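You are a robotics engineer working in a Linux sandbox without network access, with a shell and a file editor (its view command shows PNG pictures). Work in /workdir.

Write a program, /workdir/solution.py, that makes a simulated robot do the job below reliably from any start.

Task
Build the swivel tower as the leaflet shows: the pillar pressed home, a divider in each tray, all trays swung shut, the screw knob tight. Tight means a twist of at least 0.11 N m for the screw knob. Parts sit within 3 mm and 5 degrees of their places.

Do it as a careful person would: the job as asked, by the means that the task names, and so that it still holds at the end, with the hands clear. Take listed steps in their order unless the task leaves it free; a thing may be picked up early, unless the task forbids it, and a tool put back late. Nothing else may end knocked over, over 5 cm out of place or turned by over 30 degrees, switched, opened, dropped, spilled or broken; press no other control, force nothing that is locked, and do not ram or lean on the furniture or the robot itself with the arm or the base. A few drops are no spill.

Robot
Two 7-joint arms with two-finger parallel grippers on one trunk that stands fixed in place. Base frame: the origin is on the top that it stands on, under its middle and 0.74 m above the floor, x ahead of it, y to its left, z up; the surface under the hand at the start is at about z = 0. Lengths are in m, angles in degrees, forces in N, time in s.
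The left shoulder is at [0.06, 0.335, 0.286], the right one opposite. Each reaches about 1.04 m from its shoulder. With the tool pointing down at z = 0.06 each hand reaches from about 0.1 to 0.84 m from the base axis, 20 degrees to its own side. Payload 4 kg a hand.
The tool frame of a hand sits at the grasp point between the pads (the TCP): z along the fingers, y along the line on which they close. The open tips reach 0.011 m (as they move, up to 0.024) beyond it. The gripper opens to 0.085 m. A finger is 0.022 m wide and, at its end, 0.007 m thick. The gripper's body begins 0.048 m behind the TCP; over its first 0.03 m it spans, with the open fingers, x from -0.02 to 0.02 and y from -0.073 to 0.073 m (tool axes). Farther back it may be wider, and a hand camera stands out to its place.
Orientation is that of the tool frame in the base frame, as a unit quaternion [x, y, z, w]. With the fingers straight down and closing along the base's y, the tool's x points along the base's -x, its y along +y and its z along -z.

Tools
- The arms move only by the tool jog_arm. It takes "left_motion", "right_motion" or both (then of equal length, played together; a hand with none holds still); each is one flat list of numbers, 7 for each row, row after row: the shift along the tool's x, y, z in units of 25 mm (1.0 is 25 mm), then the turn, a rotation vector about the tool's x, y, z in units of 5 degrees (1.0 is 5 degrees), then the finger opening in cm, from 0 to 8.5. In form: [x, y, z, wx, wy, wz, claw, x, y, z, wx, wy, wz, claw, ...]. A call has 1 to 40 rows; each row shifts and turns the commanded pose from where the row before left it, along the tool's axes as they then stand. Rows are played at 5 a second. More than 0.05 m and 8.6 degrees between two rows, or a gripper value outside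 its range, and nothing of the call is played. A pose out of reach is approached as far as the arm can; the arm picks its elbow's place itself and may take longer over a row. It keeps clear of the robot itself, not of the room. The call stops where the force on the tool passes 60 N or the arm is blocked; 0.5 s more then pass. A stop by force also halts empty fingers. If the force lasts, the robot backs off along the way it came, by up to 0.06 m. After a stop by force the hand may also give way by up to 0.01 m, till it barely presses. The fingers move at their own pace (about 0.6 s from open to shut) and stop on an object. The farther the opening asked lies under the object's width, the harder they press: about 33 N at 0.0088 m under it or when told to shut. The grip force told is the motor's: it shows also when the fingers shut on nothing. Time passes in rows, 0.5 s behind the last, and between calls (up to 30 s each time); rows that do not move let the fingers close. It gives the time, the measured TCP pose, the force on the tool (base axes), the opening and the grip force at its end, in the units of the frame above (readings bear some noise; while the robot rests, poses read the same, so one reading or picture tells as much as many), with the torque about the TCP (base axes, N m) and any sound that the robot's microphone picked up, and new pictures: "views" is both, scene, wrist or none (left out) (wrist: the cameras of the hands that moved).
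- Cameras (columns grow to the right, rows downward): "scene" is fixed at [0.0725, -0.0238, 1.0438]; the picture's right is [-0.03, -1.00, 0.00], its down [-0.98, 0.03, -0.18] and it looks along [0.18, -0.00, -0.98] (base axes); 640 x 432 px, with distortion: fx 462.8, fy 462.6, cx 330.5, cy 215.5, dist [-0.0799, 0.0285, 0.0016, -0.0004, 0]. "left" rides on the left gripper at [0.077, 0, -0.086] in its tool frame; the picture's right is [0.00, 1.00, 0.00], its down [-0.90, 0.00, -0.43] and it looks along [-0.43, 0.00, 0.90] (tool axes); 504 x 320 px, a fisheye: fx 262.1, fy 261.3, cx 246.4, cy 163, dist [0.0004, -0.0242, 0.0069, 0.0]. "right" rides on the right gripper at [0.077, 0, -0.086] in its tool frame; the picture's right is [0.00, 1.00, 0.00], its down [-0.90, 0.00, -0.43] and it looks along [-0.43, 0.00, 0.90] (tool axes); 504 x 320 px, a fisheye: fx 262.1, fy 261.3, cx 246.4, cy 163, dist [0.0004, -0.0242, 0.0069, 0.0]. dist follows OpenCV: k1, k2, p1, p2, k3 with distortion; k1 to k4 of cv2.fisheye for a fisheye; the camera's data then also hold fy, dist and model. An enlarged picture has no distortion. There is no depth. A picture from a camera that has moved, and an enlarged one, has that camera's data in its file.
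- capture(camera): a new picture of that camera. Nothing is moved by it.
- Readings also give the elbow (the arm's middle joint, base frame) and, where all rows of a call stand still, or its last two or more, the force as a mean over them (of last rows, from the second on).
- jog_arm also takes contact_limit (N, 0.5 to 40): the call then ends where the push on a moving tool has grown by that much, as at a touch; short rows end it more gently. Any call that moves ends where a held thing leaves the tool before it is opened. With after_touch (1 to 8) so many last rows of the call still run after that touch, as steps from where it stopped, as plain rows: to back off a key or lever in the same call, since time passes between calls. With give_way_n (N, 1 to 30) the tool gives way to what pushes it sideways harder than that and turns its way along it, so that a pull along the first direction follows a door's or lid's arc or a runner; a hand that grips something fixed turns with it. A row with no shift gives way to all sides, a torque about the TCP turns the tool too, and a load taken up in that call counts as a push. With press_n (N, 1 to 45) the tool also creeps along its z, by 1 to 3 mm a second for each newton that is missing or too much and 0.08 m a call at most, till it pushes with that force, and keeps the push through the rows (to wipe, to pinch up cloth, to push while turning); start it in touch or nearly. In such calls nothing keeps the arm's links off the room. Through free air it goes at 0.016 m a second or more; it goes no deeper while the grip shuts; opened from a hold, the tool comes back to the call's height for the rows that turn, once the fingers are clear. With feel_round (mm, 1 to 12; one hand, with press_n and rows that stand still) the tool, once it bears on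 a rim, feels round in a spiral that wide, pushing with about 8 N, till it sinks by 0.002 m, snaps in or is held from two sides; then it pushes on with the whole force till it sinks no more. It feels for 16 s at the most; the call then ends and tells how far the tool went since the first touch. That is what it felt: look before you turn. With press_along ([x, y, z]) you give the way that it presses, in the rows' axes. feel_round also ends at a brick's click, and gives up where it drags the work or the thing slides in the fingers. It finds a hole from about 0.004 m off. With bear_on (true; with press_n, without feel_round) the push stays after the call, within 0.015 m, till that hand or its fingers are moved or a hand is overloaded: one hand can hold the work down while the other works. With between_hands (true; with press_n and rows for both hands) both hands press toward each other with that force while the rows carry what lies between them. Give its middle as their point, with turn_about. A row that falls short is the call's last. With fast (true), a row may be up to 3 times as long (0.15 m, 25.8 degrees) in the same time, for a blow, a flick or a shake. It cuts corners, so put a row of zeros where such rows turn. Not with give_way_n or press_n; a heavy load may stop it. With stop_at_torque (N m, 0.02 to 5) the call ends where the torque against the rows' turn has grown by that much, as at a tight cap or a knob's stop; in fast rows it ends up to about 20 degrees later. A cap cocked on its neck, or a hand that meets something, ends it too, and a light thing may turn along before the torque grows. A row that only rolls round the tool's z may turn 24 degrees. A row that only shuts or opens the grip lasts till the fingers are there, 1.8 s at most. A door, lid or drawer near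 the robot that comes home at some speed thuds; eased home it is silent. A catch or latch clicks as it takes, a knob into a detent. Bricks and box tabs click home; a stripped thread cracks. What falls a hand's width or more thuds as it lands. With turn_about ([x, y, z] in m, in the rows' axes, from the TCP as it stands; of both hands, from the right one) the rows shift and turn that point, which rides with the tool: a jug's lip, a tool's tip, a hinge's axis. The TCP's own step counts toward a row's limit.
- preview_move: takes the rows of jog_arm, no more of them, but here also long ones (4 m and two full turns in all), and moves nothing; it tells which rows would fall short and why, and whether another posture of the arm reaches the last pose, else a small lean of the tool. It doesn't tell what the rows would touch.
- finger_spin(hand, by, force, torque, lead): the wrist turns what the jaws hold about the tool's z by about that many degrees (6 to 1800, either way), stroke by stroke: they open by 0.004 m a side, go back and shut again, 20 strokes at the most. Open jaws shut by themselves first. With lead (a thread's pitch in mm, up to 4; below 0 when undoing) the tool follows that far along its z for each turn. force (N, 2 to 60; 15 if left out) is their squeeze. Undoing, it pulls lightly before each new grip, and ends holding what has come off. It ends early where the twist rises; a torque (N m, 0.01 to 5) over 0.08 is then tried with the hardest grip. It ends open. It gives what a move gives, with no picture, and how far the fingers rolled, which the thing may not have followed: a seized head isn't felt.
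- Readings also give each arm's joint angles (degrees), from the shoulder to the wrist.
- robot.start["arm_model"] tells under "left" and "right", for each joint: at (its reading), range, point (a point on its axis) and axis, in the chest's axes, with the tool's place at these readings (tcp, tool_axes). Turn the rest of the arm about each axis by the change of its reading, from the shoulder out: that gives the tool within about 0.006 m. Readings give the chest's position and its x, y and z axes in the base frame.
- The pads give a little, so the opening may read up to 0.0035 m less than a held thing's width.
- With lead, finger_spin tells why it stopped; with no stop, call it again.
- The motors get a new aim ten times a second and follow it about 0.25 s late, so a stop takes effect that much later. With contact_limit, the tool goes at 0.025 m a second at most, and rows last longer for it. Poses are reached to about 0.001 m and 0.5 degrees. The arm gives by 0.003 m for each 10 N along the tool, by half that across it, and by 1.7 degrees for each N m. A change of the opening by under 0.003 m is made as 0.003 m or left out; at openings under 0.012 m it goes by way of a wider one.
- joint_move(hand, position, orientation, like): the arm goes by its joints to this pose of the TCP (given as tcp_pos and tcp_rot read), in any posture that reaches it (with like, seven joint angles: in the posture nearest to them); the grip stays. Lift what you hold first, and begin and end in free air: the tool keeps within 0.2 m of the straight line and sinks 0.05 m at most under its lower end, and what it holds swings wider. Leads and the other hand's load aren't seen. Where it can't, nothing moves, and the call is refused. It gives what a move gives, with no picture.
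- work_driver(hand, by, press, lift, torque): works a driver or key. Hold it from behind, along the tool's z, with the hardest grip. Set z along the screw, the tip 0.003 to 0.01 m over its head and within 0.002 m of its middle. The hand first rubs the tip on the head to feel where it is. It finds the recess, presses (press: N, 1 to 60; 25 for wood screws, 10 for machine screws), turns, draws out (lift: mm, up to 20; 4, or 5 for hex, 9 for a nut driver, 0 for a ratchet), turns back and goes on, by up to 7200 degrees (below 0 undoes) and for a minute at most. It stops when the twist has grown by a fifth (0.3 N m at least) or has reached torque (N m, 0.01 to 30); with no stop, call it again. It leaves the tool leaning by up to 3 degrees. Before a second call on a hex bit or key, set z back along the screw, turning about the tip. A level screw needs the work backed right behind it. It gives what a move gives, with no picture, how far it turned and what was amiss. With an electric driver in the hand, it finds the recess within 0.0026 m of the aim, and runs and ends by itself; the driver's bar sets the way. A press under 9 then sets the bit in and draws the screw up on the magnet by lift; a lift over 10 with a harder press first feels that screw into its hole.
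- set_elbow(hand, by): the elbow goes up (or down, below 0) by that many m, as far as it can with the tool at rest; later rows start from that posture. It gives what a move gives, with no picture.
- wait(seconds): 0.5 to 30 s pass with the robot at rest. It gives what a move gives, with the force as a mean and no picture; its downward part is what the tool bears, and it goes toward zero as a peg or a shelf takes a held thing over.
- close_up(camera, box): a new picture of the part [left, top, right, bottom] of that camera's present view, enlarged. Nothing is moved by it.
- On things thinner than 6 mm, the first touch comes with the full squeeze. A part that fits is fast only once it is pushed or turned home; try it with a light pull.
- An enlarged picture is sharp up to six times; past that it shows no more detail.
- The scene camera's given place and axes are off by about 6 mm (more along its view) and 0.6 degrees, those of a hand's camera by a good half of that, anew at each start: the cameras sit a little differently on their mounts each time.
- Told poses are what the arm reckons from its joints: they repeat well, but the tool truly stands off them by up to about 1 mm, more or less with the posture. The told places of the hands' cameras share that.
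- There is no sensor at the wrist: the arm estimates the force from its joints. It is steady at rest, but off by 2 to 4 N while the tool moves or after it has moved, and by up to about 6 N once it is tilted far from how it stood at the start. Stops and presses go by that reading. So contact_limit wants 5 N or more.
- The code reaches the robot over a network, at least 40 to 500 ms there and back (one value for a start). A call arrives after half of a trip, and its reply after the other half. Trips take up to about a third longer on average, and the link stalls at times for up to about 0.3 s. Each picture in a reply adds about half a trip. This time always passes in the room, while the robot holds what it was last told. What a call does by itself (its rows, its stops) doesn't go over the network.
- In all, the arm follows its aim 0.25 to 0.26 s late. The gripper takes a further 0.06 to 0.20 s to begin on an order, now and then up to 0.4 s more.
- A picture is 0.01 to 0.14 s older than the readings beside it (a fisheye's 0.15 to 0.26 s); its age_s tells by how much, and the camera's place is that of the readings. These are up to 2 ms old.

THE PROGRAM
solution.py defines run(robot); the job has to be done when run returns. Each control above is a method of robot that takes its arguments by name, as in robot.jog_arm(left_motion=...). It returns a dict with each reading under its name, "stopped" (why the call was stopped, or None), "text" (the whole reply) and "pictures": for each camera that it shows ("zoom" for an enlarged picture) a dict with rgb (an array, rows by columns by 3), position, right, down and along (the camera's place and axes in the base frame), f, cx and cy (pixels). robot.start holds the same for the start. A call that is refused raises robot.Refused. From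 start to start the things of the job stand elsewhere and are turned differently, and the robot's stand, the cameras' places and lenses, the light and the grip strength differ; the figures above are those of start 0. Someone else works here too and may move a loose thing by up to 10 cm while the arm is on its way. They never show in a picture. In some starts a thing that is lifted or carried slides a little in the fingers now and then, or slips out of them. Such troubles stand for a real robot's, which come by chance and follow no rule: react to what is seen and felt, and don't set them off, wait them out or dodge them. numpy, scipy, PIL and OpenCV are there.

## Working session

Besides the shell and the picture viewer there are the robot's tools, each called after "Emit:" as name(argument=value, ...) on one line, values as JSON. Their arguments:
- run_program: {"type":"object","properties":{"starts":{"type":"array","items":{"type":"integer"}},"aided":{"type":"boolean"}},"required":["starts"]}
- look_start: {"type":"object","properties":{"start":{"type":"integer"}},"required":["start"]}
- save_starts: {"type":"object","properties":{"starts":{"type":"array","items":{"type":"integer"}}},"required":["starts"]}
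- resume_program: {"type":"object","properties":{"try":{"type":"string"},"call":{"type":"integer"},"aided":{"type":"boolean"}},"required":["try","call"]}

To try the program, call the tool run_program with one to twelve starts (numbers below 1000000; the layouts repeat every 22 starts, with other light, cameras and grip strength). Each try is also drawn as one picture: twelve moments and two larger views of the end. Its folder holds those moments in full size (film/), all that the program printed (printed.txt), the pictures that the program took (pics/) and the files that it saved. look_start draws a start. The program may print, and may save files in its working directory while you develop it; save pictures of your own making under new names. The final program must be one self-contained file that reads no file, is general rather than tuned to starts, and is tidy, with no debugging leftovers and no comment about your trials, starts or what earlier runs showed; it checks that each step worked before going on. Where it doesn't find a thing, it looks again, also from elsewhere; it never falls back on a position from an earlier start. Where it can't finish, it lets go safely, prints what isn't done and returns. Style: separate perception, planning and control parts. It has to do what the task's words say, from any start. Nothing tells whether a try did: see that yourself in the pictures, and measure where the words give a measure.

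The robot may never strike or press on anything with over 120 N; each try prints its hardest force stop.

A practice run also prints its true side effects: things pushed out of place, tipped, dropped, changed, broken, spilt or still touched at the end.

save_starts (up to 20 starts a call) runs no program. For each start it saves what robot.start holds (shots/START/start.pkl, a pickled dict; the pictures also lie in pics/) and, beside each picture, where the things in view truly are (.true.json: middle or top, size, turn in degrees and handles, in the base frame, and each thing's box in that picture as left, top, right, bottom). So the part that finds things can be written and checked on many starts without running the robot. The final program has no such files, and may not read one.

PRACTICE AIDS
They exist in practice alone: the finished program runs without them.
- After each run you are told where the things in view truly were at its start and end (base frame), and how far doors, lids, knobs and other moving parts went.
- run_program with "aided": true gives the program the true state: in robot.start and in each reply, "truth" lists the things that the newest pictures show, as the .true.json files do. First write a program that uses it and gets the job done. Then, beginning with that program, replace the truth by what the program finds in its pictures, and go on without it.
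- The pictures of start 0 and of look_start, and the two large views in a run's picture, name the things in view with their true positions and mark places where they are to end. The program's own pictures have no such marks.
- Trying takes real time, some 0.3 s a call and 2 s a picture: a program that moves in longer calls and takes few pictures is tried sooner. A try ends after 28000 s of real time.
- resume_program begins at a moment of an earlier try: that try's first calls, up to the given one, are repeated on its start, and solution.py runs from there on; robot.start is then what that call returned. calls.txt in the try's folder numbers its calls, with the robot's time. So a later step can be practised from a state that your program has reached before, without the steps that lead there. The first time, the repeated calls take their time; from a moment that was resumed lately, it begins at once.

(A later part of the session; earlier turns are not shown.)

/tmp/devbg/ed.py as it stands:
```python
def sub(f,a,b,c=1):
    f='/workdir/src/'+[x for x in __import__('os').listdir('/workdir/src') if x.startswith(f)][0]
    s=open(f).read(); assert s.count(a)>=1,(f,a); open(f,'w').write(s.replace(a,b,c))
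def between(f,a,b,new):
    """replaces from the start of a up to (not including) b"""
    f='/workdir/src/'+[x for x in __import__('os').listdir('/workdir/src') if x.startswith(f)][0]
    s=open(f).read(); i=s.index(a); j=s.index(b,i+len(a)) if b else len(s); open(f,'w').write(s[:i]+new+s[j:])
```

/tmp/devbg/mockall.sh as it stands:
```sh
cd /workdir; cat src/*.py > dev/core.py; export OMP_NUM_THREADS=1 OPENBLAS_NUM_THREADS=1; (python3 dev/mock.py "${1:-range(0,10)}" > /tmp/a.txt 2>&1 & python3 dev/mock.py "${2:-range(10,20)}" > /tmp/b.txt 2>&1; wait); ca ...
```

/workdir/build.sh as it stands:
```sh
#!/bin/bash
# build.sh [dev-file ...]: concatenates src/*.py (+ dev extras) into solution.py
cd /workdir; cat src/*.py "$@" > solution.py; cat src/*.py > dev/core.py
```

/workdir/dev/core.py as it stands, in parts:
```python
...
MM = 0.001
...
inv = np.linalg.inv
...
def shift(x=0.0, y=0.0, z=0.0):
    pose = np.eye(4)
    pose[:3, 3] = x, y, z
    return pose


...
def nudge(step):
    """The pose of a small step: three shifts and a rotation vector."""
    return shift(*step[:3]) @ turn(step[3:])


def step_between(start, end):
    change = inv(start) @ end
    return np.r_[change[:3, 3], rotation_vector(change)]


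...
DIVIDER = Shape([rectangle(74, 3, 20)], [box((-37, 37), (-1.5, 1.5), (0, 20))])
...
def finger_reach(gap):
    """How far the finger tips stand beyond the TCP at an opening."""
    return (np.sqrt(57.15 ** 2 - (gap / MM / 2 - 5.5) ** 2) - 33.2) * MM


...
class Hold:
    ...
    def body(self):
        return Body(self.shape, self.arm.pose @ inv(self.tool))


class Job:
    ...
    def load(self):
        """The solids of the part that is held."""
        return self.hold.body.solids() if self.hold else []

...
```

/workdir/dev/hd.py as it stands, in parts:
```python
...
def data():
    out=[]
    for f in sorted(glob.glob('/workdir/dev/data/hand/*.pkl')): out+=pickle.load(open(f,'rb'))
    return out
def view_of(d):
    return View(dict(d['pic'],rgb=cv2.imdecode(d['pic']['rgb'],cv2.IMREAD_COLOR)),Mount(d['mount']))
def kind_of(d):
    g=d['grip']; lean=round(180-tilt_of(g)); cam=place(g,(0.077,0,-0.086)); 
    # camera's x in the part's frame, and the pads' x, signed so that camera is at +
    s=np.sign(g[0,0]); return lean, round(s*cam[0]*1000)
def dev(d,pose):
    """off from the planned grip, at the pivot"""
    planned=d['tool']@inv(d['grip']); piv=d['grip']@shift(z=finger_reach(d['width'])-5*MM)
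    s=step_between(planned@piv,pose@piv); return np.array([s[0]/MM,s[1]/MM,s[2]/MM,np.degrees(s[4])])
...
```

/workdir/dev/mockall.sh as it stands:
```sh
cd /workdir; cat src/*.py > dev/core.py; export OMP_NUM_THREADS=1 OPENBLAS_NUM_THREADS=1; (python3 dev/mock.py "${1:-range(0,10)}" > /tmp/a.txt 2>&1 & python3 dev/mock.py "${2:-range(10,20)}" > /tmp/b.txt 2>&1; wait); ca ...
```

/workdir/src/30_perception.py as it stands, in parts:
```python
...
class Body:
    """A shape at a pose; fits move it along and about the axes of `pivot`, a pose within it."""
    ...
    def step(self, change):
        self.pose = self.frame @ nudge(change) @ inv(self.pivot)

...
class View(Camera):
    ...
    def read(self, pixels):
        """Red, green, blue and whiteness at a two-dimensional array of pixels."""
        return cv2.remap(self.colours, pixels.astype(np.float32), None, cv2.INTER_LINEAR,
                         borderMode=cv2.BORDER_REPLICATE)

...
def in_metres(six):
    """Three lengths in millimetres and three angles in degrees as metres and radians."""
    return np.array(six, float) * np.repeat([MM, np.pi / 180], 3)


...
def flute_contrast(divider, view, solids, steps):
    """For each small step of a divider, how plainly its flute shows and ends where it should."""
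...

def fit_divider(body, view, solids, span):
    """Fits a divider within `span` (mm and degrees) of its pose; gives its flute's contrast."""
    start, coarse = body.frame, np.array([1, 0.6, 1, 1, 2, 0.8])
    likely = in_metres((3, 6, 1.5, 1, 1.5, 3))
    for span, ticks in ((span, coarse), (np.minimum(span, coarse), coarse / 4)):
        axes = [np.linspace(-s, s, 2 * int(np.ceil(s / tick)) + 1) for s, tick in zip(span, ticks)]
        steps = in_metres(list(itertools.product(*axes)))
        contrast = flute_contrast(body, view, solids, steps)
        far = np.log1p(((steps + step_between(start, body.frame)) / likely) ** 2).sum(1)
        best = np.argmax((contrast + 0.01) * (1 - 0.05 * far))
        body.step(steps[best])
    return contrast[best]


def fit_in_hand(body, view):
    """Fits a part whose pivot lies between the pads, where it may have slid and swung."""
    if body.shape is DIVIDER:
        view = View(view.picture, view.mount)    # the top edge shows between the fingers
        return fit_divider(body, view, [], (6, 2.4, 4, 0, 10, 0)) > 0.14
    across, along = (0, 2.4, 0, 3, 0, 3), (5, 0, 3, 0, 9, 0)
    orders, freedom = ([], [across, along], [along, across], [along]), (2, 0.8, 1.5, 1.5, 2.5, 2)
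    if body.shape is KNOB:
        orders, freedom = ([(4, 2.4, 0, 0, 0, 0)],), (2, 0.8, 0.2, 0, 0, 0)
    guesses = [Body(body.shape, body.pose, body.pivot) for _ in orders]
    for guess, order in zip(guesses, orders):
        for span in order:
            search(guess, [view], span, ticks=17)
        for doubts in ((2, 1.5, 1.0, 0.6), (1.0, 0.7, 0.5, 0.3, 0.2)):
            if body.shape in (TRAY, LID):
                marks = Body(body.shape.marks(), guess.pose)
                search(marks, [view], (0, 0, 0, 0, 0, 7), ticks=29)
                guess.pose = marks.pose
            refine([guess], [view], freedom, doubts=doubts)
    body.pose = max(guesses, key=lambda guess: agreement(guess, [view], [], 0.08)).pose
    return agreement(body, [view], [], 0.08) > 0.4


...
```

```bash
cd /workdir/dev; cat > hd6.py <<'EOF'
from hd import *; import core
D=[d for d in data() if d['fitting'] and d['caller']=='align' and d['failures']==0]
rng=np.random.default_rng(0)
span=(6,2.4,4,0,10,0); ticks=np.array([1,0.6,1,1,2,0.8])
axes=[np.linspace(-s,s,2*int(np.ceil(s/t))+1) for s,t in zip(span,ticks)]
G=np.array(list(itertools.product(*axes))); steps=in_metres(G)
out=[]
for d in D:
    v=view_of(d); piv=inv(d['before'])@d['tool']@shift(z=finger_reach(d['width'])-5*MM)
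    rec=[]
    for k in range(3):
        p=np.zeros(6) if k==0 else np.array((rng.uniform(-4,4),rng.uniform(-1,1),rng.uniform(-2,2),0,rng.uniform(-5,5),0))
        start=d['before']@piv@nudge(in_metres(p))@inv(piv)
        b=Body(DIVIDER,start,piv)
        rec.append((start,flute_contrast(b,v,[],steps).astype(np.float32)))
    out.append((d['run'],d['n'],piv,rec))
pickle.dump((G,out),open('data/hd6.pkl','wb')); print(len(out))
EOF
time OMP_NUM_THREADS=1 python3 hd6.py
```

```text
197
real	1m48.994s
user	1m44.843s
sys	0m8.545s
```

```bash
cd /workdir/dev; cat > hd7.py <<'EOF'
from hd import *
D=[d for d in data() if d['fitting'] and d['caller']=='align' and d['failures']==0]
G,out=pickle.load(open('data/hd6.pkl','rb')); steps=in_metres(G)
far_=np.array([kind_of(d)[1]>100 for d in D])
def test(name,prior):
    E=[]
    for d,(r,n,piv,rec) in zip(D,out):
        e=[]
        for start,c in rec:
            b=Body(DIVIDER,start,piv); b.step(steps[np.argmax((c+0.01)*prior)]); e.append(dev(d,b.pose))
        E.append(e)
    E=np.array(E)
    bad=lambda e:(abs(e[...,0])>2.3)|(abs(e[...,2])>2.1)|(abs(e[...,3])>3)
    print(name,'plain bad',bad(E[:,0]).sum(),'rms',np.sqrt((E[:,0]**2).mean(0)).round(2),'| perturbed bad',bad(E[:,1:]).sum(),'of',2*len(E),'x bad',(abs(E[:,1:,0])>2.3).sum(),'rms',np.sqrt((E[:,1:]**2).mean((0,1))).round(2))
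    print('    ',[(d['run'][-2:],d['n'],e.round(1).tolist()) for d,e in zip(D,E[:,0]) if bad(e)])
likely=np.array((3,6,1.5,1,1.5,3))
far=np.log1p((G/likely)**2).sum(1)
for k in (0.05,0.1,0.15,0.2,0.3):
    test(k,np.exp(-k*far))
for k in (0.2,0.3,0.4):
    q=((G/np.array((2.5,6,2,1,3,3)))**2).sum(1)
    test(('sat',k),(1-k*q/(1+q))*(1-0.03*far))
EOF
OMP_NUM_THREADS=1 python3 hd7.py
```

```text
0.05 plain bad 11 rms [1.29 0.57 1.06 0.28] | perturbed bad 154 of 394 x bad 77 rms [2.12 0.57 1.79 1.91]
     [('45', 120, [3.0, 1.2, 3.0, -2.0]), ('48', 65, [3.0, -0.0, -2.0, -0.0]), ('49', 63, [-2.0, -0.0, 3.0, -0.0]), ('56', 147, [-1.0, -0.6, 3.0, -0.0]), ('74', 88, [-1.0, -0.0, 3.0, -0.0]), ('76', 156, [-2.0, 0.0, 4.0, -0.0]), ('80', 113, [5.0, 0.6, -0.0, -0.0]), ('81', 148, [0.0, 0.0, 3.0, 0.0]), ('80', 160, [6.0, 0.0, 4.0, 0.0]), ('80', 186, [6.0, 0.6, -1.0, -0.0]), ('80', 237, [-3.0, 1.2, 2.0, -2.0])]
0.1 plain bad 2 rms [1.07 0.57 0.68 0.  ] | perturbed bad 136 of 394 x bad 55 rms [2.   0.57 1.47 2.01]
     [('80', 113, [5.0, 0.6, -0.0, -0.0]), ('80', 186, [5.0, 0.6, 0.0, -0.0])]
0.15 plain bad 2 rms [1.01 0.56 0.56 0.  ] | perturbed bad 143 of 394 x bad 54 rms [2.   0.57 1.42 2.13]
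     [('80', 113, [5.0, 0.6, -0.0, -0.0]), ('80', 186, [5.0, 0.6, 0.0, -0.0])]
0.2 plain bad 2 rms [0.99 0.56 0.46 0.  ] | perturbed bad 144 of 394 x bad 59 rms [2.06 0.58 1.35 2.24]
     [('80', 113, [5.0, 0.6, -0.0, -0.0]), ('80', 186, [5.0, 0.6, 0.0, -0.0])]
0.3 plain bad 2 rms [0.99 0.56 0.3  0.  ] | perturbed bad 159 of 394 x bad 61 rms [2.13 0.61 1.26 2.45]
     [('80', 113, [5.0, 0.6, -0.0, -0.0]), ('80', 186, [5.0, 0.6, 0.0, -0.0])]
('sat', 0.2) plain bad 2 rms [0.99 0.56 0.64 0.14] | perturbed bad 139 of 394 x bad 64 rms [1.97 0.57 1.66 1.88]
     [('80', 113, [5.0, 0.6, -0.0, -0.0]), ('80', 186, [6.0, 0.6, -1.0, -0.0])]
('sat', 0.3) plain bad 2 rms [0.93 0.56 0.54 0.  ] | perturbed bad 134 of 394 x bad 54 rms [1.89 0.58 1.53 1.94]
     [('80', 113, [5.0, 0.6, -0.0, -0.0]), ('80', 186, [6.0, 0.6, -1.0, -0.0])]
('sat', 0.4) plain bad 1 rms [0.82 0.56 0.49 0.  ] | perturbed bad 132 of 394 x bad 53 rms [1.92 0.59 1.48 2.  ]
     [('80', 186, [6.0, 0.6, -1.0, -0.0])]
```

```bash
cd /workdir/dev; cat > hd8.py <<'EOF'
from hd import *
D=[d for d in data() if d['fitting'] and d['caller']=='align' and d['failures']==0]
G,out=pickle.load(open('data/hd6.pkl','rb'))
np.set_printoptions(linewidth=200,precision=2,suppress=True)
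for d,(r,n,piv,rec) in zip(D,out):
    if r.endswith('80') or r.endswith('84'):
        c=rec[0][1]; print(r,n,kind_of(d))
        near=(abs(G[:,2])<1.1)&(abs(G[:,4])<2.1)
        print('   near',np.array([c[near&(G[:,0]==x)].max() for x in range(-6,7)]))
        print('   all ',np.array([c[(G[:,0]==x)].max() for x in range(-6,7)]))
EOF
OMP_NUM_THREADS=1 python3 hd8.py; cat hd5.py
```

```text
034_start80 86 (6, 49)
   near [0.15 0.14 0.13 0.19 0.31 0.32 0.31 0.23 0.13 0.14 0.13 0.14 0.28]
   all  [0.25 0.29 0.3  0.3  0.31 0.32 0.31 0.28 0.25 0.29 0.31 0.3  0.33]
034_start80 113 (24, 121)
   near [0.04 0.05 0.07 0.05 0.06 0.11 0.13 0.12 0.08 0.09 0.15 0.19 0.19]
   all  [0.07 0.11 0.11 0.15 0.15 0.14 0.13 0.12 0.17 0.18 0.18 0.19 0.19]
034_start84 63 (17, 116)
   near [0.25 0.26 0.28 0.15 0.16 0.34 0.36 0.35 0.2  0.1  0.15 0.25 0.25]
   all  [0.25 0.26 0.28 0.34 0.33 0.34 0.36 0.35 0.34 0.31 0.29 0.25 0.25]
034_start84 107 (17, 116)
   near [0.22 0.23 0.24 0.23 0.22 0.15 0.26 0.33 0.34 0.32 0.13 0.11 0.23]
   all  [0.23 0.24 0.24 0.23 0.29 0.35 0.33 0.33 0.34 0.32 0.29 0.27 0.27]
034_start84 135 (17, 116)
   near [0.21 0.2  0.15 0.18 0.29 0.28 0.27 0.17 0.16 0.19 0.22 0.22 0.15]
   all  [0.21 0.26 0.27 0.29 0.29 0.28 0.27 0.24 0.24 0.24 0.22 0.22 0.21]
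034_start84 162 (17, 116)
   near [0.26 0.22 0.15 0.22 0.34 0.34 0.33 0.25 0.14 0.14 0.28 0.28 0.26]
   all  [0.26 0.28 0.33 0.33 0.34 0.34 0.33 0.32 0.35 0.27 0.28 0.28 0.26]
034_start84 189 (17, 116)
   near [0.25 0.23 0.21 0.16 0.28 0.33 0.32 0.3  0.15 0.14 0.22 0.25 0.25]
   all  [0.25 0.23 0.27 0.32 0.32 0.33 0.32 0.3  0.29 0.26 0.25 0.25 0.25]
034_start84 216 (17, 116)
   near [0.21 0.2  0.18 0.15 0.23 0.28 0.26 0.23 0.15 0.14 0.23 0.23 0.22]
   all  [0.21 0.2  0.28 0.29 0.28 0.28 0.26 0.23 0.25 0.24 0.23 0.23 0.22]
034_start84 305 (6, 49)
   near [0.2  0.11 0.13 0.13 0.15 0.31 0.32 0.32 0.27 0.15 0.15 0.15 0.14]
   all  [0.23 0.23 0.27 0.31 0.32 0.33 0.32 0.32 0.32 0.31 0.28 0.35 0.35]
034_start84 346 (17, 32)
   near [0.08 0.09 0.06 0.1  0.29 0.33 0.33 0.25 0.11 0.13 0.13 0.08 0.17]
   all  [0.25 0.18 0.3  0.32 0.34 0.33 0.33 0.31 0.29 0.21 0.21 0.3  0.31]
034_start84 386 (0, 77)
   near [0.19 0.09 0.1  0.1  0.16 0.29 0.3  0.3  0.2  0.11 0.12 0.11 0.14]
   all  [0.2  0.21 0.21 0.31 0.32 0.3  0.3  0.3  0.29 0.29 0.23 0.24 0.25]
034_start84 474 (0, 77)
   near [0.14 0.2  0.19 0.19 0.27 0.37 0.37 0.35 0.16 0.21 0.2  0.17 0.24]
   all  [0.22 0.23 0.34 0.36 0.37 0.37 0.37 0.38 0.38 0.37 0.27 0.3  0.32]
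035_start80 65 (6, 49)
   near [0.21 0.14 0.14 0.14 0.19 0.29 0.27 0.27 0.22 0.1  0.11 0.1  0.17]
   all  [0.28 0.28 0.26 0.3  0.31 0.29 0.27 0.28 0.28 0.27 0.27 0.31 0.31]
035_start80 110 (6, 49)
   near [0.2  0.15 0.15 0.13 0.12 0.31 0.35 0.33 0.27 0.12 0.15 0.15 0.12]
   all  [0.21 0.25 0.27 0.29 0.32 0.34 0.35 0.33 0.32 0.32 0.3  0.35 0.35]
035_start80 160 (6, 49)
   near [0.19 0.19 0.18 0.14 0.28 0.32 0.31 0.3  0.14 0.18 0.18 0.16 0.31]
   all  [0.25 0.25 0.32 0.32 0.32 0.32 0.31 0.32 0.33 0.29 0.36 0.37 0.39]
035_start80 186 (24, 121)
   near [0.07 0.07 0.05 0.06 0.07 0.09 0.13 0.13 0.12 0.11 0.16 0.21 0.22]
   all  [0.09 0.11 0.1  0.14 0.15 0.17 0.13 0.14 0.17 0.18 0.18 0.21 0.22]
035_start80 237 (0, 77)
   near [0.08 0.1  0.07 0.21 0.23 0.22 0.2  0.08 0.1  0.13 0.1  0.22 0.23]
   all  [0.14 0.24 0.26 0.25 0.23 0.22 0.24 0.25 0.23 0.23 0.24 0.25 0.23]
035_start80 305 (0, 77)
   near [0.27 0.27 0.15 0.19 0.18 0.16 0.28 0.35 0.36 0.28 0.14 0.15 0.15]
   all  [0.27 0.27 0.27 0.28 0.28 0.33 0.36 0.35 0.36 0.36 0.35 0.3  0.26]
035_start84 64 (17, 116)
   near [0.25 0.24 0.24 0.13 0.19 0.34 0.35 0.35 0.16 0.11 0.18 0.25 0.23]
   all  [0.25 0.24 0.27 0.34 0.32 0.34 0.35 0.35 0.33 0.29 0.26 0.25 0.23]
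035_start84 100 (17, 116)
   near [0.3  0.25 0.15 0.2  0.32 0.33 0.34 0.27 0.14 0.12 0.24 0.26 0.24]
   all  [0.3  0.28 0.29 0.31 0.32 0.33 0.34 0.32 0.33 0.28 0.24 0.26 0.24]
035_start84 130 (17, 116)
   near [0.27 0.28 0.24 0.15 0.23 0.36 0.35 0.33 0.13 0.13 0.24 0.26 0.27]
   all  [0.27 0.28 0.32 0.35 0.37 0.36 0.35 0.33 0.33 0.33 0.29 0.26 0.27]
035_start84 179 (17, 116)
   near [0.21 0.23 0.19 0.13 0.12 0.25 0.28 0.28 0.18 0.1  0.1  0.21 0.22]
   all  [0.21 0.23 0.22 0.26 0.25 0.25 0.28 0.28 0.27 0.27 0.23 0.22 0.22]
035_start84 218 (17, 116)
   near [0.22 0.21 0.22 0.22 0.09 0.14 0.3  0.3  0.3  0.11 0.1  0.12 0.21]
   all  [0.22 0.21 0.22 0.23 0.28 0.27 0.3  0.3  0.3  0.27 0.27 0.2  0.21]
035_start84 258 (0, 77)
   near [0.11 0.11 0.12 0.18 0.34 0.36 0.36 0.23 0.11 0.12 0.12 0.18 0.27]
   all  [0.24 0.25 0.35 0.35 0.34 0.36 0.36 0.34 0.36 0.27 0.28 0.27 0.27]
035_start84 298 (0, 77)
   near [0.12 0.12 0.11 0.27 0.32 0.32 0.27 0.1  0.13 0.12 0.11 0.23 0.26]
   all  [0.2  0.31 0.32 0.33 0.32 0.32 0.32 0.3  0.29 0.25 0.27 0.27 0.26]
from hd import *
ims=[]
for d in data():
    if d['run'] in('035_start80',) and d['caller']=='align' or (d['run'],d['n'])==('034_start80',113):
        v=view_of(d); planned=d['tool']@inv(d['grip']); print(d['run'],d['n'],kind_of(d),dev(d,d['after']).round(1),(place(inv(d['tool']),v.pose[:3,3])/MM).round(1))
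        for pose in (planned,d['after']):
            x,y=np.meshgrid(np.arange(-48,48,0.1),np.arange(-4,4,0.1)); P=place(pose,np.dstack([x,y,20+0*x])*MM)
            im=v.read(v.project(P)[0])[...,:3]; im=(255*(im/255)**0.55).astype(np.uint8)
            for xx in np.arange(-37,37.1,0.5): im[int(40+10*flute(xx)),int(480+10*xx)]=(255,0,0)
            cv2.putText(im,str(d['n']),(2,14),0,0.45,(255,255,0),1); ims.append(im)
save(ims,2)
```

```bash
cd /workdir/dev; cat >> hd7.py <<'EOF'
EOF
python3 - <<'EOF'
s=open('hd7.py').read()
s=s[:s.index("for k in (0.05")]
s=s.replace("np.argmax((c+0.01)*prior)","np.argmax((c+0.01)*prior-add)").replace("def test(name,prior):","def test(name,prior,add=0):")
s+='''
for lk in ((2.5,6,2,1,3,3),(3,6,1.5,1,1.5,3),(3,6,2,1,4,3),(3.5,9,2.5,1,5,3)):
  q=((G/np.array(lk))**2).sum(1)
  for k in (0.08,0.11,0.14):
    test(('add',lk,k),(1-0.05*far),k*q/(1+q))
for k in (0.02,0.03,0.04,0.05):
    test(('addlog',k),1,k*far)
'''
open('hd7.py','w').write(s)
EOF
OMP_NUM_THREADS=1 python3 hd7.py
```

```text
('add', (2.5, 6, 2, 1, 3, 3), 0.08) plain bad 1 rms [0.88 0.56 0.56 0.  ] | perturbed bad 132 of 394 x bad 51 rms [1.86 0.58 1.43 2.  ]
     [('80', 186, [6.0, 0.6, -1.0, -0.0])]
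('add', (2.5, 6, 2, 1, 3, 3), 0.11) plain bad 0 rms [0.73 0.55 0.48 0.  ] | perturbed bad 136 of 394 x bad 51 rms [1.95 0.59 1.4  2.08]
     []
('add', (2.5, 6, 2, 1, 3, 3), 0.14) plain bad 0 rms [0.72 0.55 0.45 0.  ] | perturbed bad 142 of 394 x bad 55 rms [2.02 0.61 1.41 2.1 ]
     []
('add', (3, 6, 1.5, 1, 1.5, 3), 0.08) plain bad 1 rms [0.93 0.56 0.43 0.  ] | perturbed bad 142 of 394 x bad 58 rms [1.98 0.58 1.46 2.12]
     [('80', 186, [5.0, 0.6, 0.0, -0.0])]
('add', (3, 6, 1.5, 1, 1.5, 3), 0.11) plain bad 0 rms [0.85 0.55 0.33 0.  ] | perturbed bad 142 of 394 x bad 51 rms [1.95 0.58 1.39 2.17]
     []
('add', (3, 6, 1.5, 1, 1.5, 3), 0.14) plain bad 0 rms [0.84 0.55 0.24 0.  ] | perturbed bad 151 of 394 x bad 57 rms [2.03 0.6  1.35 2.3 ]
     []
('add', (3, 6, 2, 1, 4, 3), 0.08) plain bad 1 rms [0.91 0.56 0.51 0.  ] | perturbed bad 125 of 394 x bad 49 rms [1.9  0.59 1.39 1.95]
     [('80', 186, [5.0, 0.6, 0.0, -0.0])]
('add', (3, 6, 2, 1, 4, 3), 0.11) plain bad 0 rms [0.8  0.55 0.42 0.  ] | perturbed bad 130 of 394 x bad 52 rms [1.94 0.59 1.35 2.01]
     []
('add', (3, 6, 2, 1, 4, 3), 0.14) plain bad 0 rms [0.77 0.55 0.43 0.  ] | perturbed bad 136 of 394 x bad 52 rms [1.94 0.61 1.35 2.05]
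     []
('add', (3.5, 9, 2.5, 1, 5, 3), 0.08) plain bad 2 rms [0.97 0.56 0.57 0.  ] | perturbed bad 123 of 394 x bad 47 rms [1.88 0.59 1.39 1.94]
     [('80', 113, [5.0, 0.6, -0.0, -0.0]), ('80', 186, [5.0, 0.6, 0.0, -0.0])]
('add', (3.5, 9, 2.5, 1, 5, 3), 0.11) plain bad 1 rms [0.87 0.56 0.52 0.  ] | perturbed bad 130 of 394 x bad 51 rms [1.94 0.6  1.38 1.98]
     [('80', 186, [5.0, 0.6, 0.0, -0.0])]
('add', (3.5, 9, 2.5, 1, 5, 3), 0.14) plain bad 0 rms [0.76 0.56 0.47 0.  ] | perturbed bad 131 of 394 x bad 50 rms [1.94 0.6  1.35 2.02]
     []
('addlog', 0.02) plain bad 7 rms [1.25 0.56 0.95 0.  ] | perturbed bad 145 of 394 x bad 70 rms [2.04 0.57 1.64 1.93]
     [('48', 65, [3.0, -0.0, -2.0, -0.0]), ('49', 63, [-2.0, -0.0, 3.0, -0.0]), ('56', 147, [-1.0, -0.6, 3.0, -0.0]), ('74', 88, [-1.0, -0.0, 3.0, -0.0]), ('80', 113, [5.0, 0.6, -0.0, -0.0]), ('80', 160, [6.0, 0.0, 4.0, 0.0]), ('80', 186, [6.0, 0.6, -1.0, -0.0])]
('addlog', 0.03) plain bad 3 rms [1.07 0.57 0.74 0.  ] | perturbed bad 136 of 394 x bad 53 rms [1.92 0.57 1.47 2.01]
     [('74', 88, [-1.0, -0.0, 3.0, -0.0]), ('80', 113, [5.0, 0.6, -0.0, -0.0]), ('80', 186, [5.0, 0.6, 0.0, -0.0])]
('addlog', 0.04) plain bad 2 rms [1.02 0.57 0.58 0.  ] | perturbed bad 148 of 394 x bad 54 rms [1.95 0.57 1.43 2.16]
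     [('80', 113, [5.0, 0.6, -0.0, -0.0]), ('80', 186, [5.0, 0.6, 0.0, -0.0])]
('addlog', 0.05) plain bad 2 rms [1.01 0.56 0.48 0.  ] | perturbed bad 151 of 394 x bad 52 rms [1.96 0.6  1.38 2.28]
     [('80', 113, [5.0, 0.6, -0.0, -0.0]), ('80', 186, [5.0, 0.6, 0.0, -0.0])]
```

```bash
cd /workdir/dev; cat > e1.py <<'EOF'
from ed import *
between('30','def fit_divider(','def fit_in_hand(','''def fit_divider(body, view, solids, span, trust=0.0):
    """Fits a divider within `span` (mm and degrees) of its pose; gives its flute's contrast.

    The flute repeats itself, so a place far off must show more contrast, by `trust`, to be taken.
    """
    start, coarse = body.frame, np.array([1, 0.6, 1, 1, 2, 0.8])
    likely, near = in_metres((3, 6, 1.5, 1, 1.5, 3)), in_metres((3, 6, 2, 1, 4, 3))
    for span, ticks in ((span, coarse), (np.minimum(span, coarse), coarse / 4)):
        axes = [np.linspace(-s, s, 2 * int(np.ceil(s / tick)) + 1) for s, tick in zip(span, ticks)]
        steps = in_metres(list(itertools.product(*axes)))
        contrast = flute_contrast(body, view, solids, steps)
        off = steps + step_between(start, body.frame)
        best = np.argmax((contrast + 0.01) * (1 - 0.05 * np.log1p((off / likely) ** 2).sum(1))
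                         + trust / (1 + ((off / near) ** 2).sum(1)))
        body.step(steps[best])
    return contrast[best]


''')
sub('30','fit_divider(body, view, [], (6, 2.4, 4, 0, 10, 0)) > 0.14','fit_divider(body, view, [], (6, 2.4, 4, 0, 10, 0), 0.11) > 0.11')
EOF
cat ed.py; PYTHONPATH=. python3 e1.py; cd ..; ./build.sh dev/rec.py; cd dev; cat > hd9.py <<'EOF'
from hd import *
D=[d for d in data() if d['fitting'] and (d['caller']=='has_tipped' or d['failures']>0 or d['after'] is None)]
print(len(D))
R=[]
for d in D:
    v=view_of(d); piv=inv(d['before'])@d['tool']@shift(z=finger_reach(d['width'])-5*MM)
    r=[]
    for trust in (0,0.11):
        b=Body(DIVIDER,d['before'],piv); c=fit_divider(b,v,[],(6,2.4,4,0,10,0),trust)
        s=step_between(d['before']@piv,b.frame)
        r.append((c,s[0]/MM,s[2]/MM,np.degrees(s[4])))
    R.append(r)
    if r[1][0]<0.17 or abs(r[0][3])>1.9 or abs(r[1][3])>1.9 or abs(r[1][1])>2.3: print(d['run'],d['n'],d['caller'],d['failures'],kind_of(d),d['after'] is None,np.round(r,2).tolist(),flush=True)
EOF
time OMP_NUM_THREADS=1 python3 hd9.py
```

```text
def sub(f,a,b,c=1):
    f='/workdir/src/'+[x for x in __import__('os').listdir('/workdir/src') if x.startswith(f)][0]
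    s=open(f).read(); assert s.count(a)>=1,(f,a); open(f,'w').write(s.replace(a,b,c))
def between(f,a,b,new):
    """replaces from the start of a up to (not including) b"""
    f='/workdir/src/'+[x for x in __import__('os').listdir('/workdir/src') if x.startswith(f)][0]
    s=open(f).read(); i=s.index(a); j=s.index(b,i+len(a)) if b else len(s); open(f,'w').write(s[:i]+new+s[j:])
208
029_start55 66 has_tipped 0 (6, 49) False [[0.26, -6.75, -2.0, -0.0], [0.16, 0.25, -0.0, -0.5]]
031_start58 67 has_tipped 0 (6, 49) True [[0.12, 0.5, -0.0, -0.5], [0.12, 0.5, 0.0, -0.5]]
031_start73 68 has_tipped 0 (6, 49) False [[0.15, -1.0, 0.75, 0.5], [0.14, 0.0, 0.0, -0.0]]
034_start77 69 has_tipped 0 (6, 49) True [[0.08, 0.24, -1.26, 2.0], [0.07, -0.5, -0.0, 0.0]]
034_start77 82 has_tipped 1 (6, 49) False [[0.15, 0.0, 1.0, 0.5], [0.15, 0.25, 0.0, 0.0]]
034_start80 89 has_tipped 0 (6, 49) True [[0.08, -3.75, 0.0, 0.5], [0.07, -0.5, 0.0, 0.5]]
034_start80 128 align 1 (24, 121) False [[0.19, 6.91, 1.15, -12.0], [0.07, -0.0, 0.5, -1.5]]
034_start80 140 update_hold 2 (24, 121) False [[0.17, 0.5, -0.25, -0.0], [0.17, 0.25, 0.0, -0.0]]
034_start82 75 has_tipped 0 (6, 49) True [[0.08, 0.0, 0.0, 0.0], [0.08, 0.0, 0.0, 0.0]]
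real	2m4.116s
user	1m58.939s
sys	0m9.901s
```

```bash
cd /workdir; cp -r src dev/src_base6; (bash dev/mockall.sh 2>&1 | tail -22)
```

```text
0 piR0 blL0 dL1 grL2 dL1 yeL0 dL1 orL1 dR1 reR0 dR0 liR0 knR1 | T330 c22 sw78 e2 g124
1 piR0 blL1> blL0 dL1 grR1 dL1 yeL0 dL1 orL1 dR1 reR0 dR0 liR0 knL0 | T388 c28 sw119 e4 g63
2 piR0 blL1 dL1 grR1 dL1 yeL0 dL1 orR0 dR1 reR0 dR0 liR0 knR0 | T357 c10 sw76 e3 g87
3 piL0 blL1 dL2 grR0 dL2 yeL0 dL1 orR0 dR1 reL0 dR0 liL0 knR1> knR0 | T389 c14 sw118 e3 g64
4 piL0 blL3 dL2 grR2 dL2 yeL1 dL3 orL1 dR1 reR0 dR0 liL0 knL0 | T346 c9 sw138 e1 g61
5 piL0 blL1 dL1 grR1 dL1 yeL0 dL1 orR0 dR1 reR0 dR0 liR0 knR0 | T339 c8 sw69 e3 g62
6 piL0 blR0 dR2 grL4 dR2 yeR0 dR2 orL3> orL0 dL1 reL0 dR0 liL0 knR2> knL0 | T409 c29 sw85 e3 g29
7 piL0 blL1 dL3 grR1 dL3 yeL0 dR3 orR0 dR1 reL0 dR0 liR0 knL0 | T374 c8 sw118 e4 g69
8 piL0 blL2 dL1 grR1 dL1 yeR1 dL1 orR0 dR1 reL0 dR0 liL0 knR2> knR0 | T381 c12 sw72 e2 g75
9 piR1 blR3 dR4 grR1 dR4 yeR2 dR3 orL1 dR1 reR0 dR0 liR0 knR1> knL0 | T407 c14 sw72 e5 g19
10 piL0 blL1> blL1 dL1 grR2 dL1 yeL0 dL2 orR0 dR1 reR0 dR0 liR0 knL3 | T363 c21 sw119 e1 g28
11 piR0 blR1 dR6 grL1> grR1 dR6 yeR0 dR6 orL3 dR1 reL1 dL1 liL1 knR0 | T381 c20 sw115 e3 g22
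12 piL0 blL2 dL1 grR1 dL1 yeL0 dL1 orR0 dR1 reR0 dR0 liL0 knL0 | T362 c9 sw90 e3 g79
13 piL0 blL3 dL3 grL1 dL3 yeL3 dL3 orL0 dL1 reL0 dL0 liL1 knL0 | T334 c6 sw80 e3 g104
14 piL0 blL1 dR3 grR0 dR3 yeL0 dR3 orR0 dR1 reL0 dR0 liL0 knL1> knL0 | T389 c16 sw77 e5 g79
15 piR0 blR1 dR2 grL2 dR2 yeR0 dR2 orR2 dR1 reL0 dR0 liR0 knR1 | T340 c11 sw103 e1 g49
16 piR0 blL2 dR5 grL1 dR4 yeR2 dR3 orL0 dR1 reR1 dR0 liL0 knR1 | T397 c11 sw137 e3 g72
17 piL0 blR1 dR2 grL2 dR2 yeR0 dR2 orL2 dL1 reL0 dL0 liL0 knR1 | T311 c7 sw57 e0 g96
18 piR0 blL4 dL2 grR2 dL2 yeL0 dL2 orR0 dR1 reR0 dR0 liL0 knR1 | T359 c10 sw90 e2 g65
19 piL0 blR0 dR2 grL3 dR2 yeR0 dR2 orR1 dR1 reL0 dR0 liL0 knR1 | T331 c7 sw74 e1 g26
```

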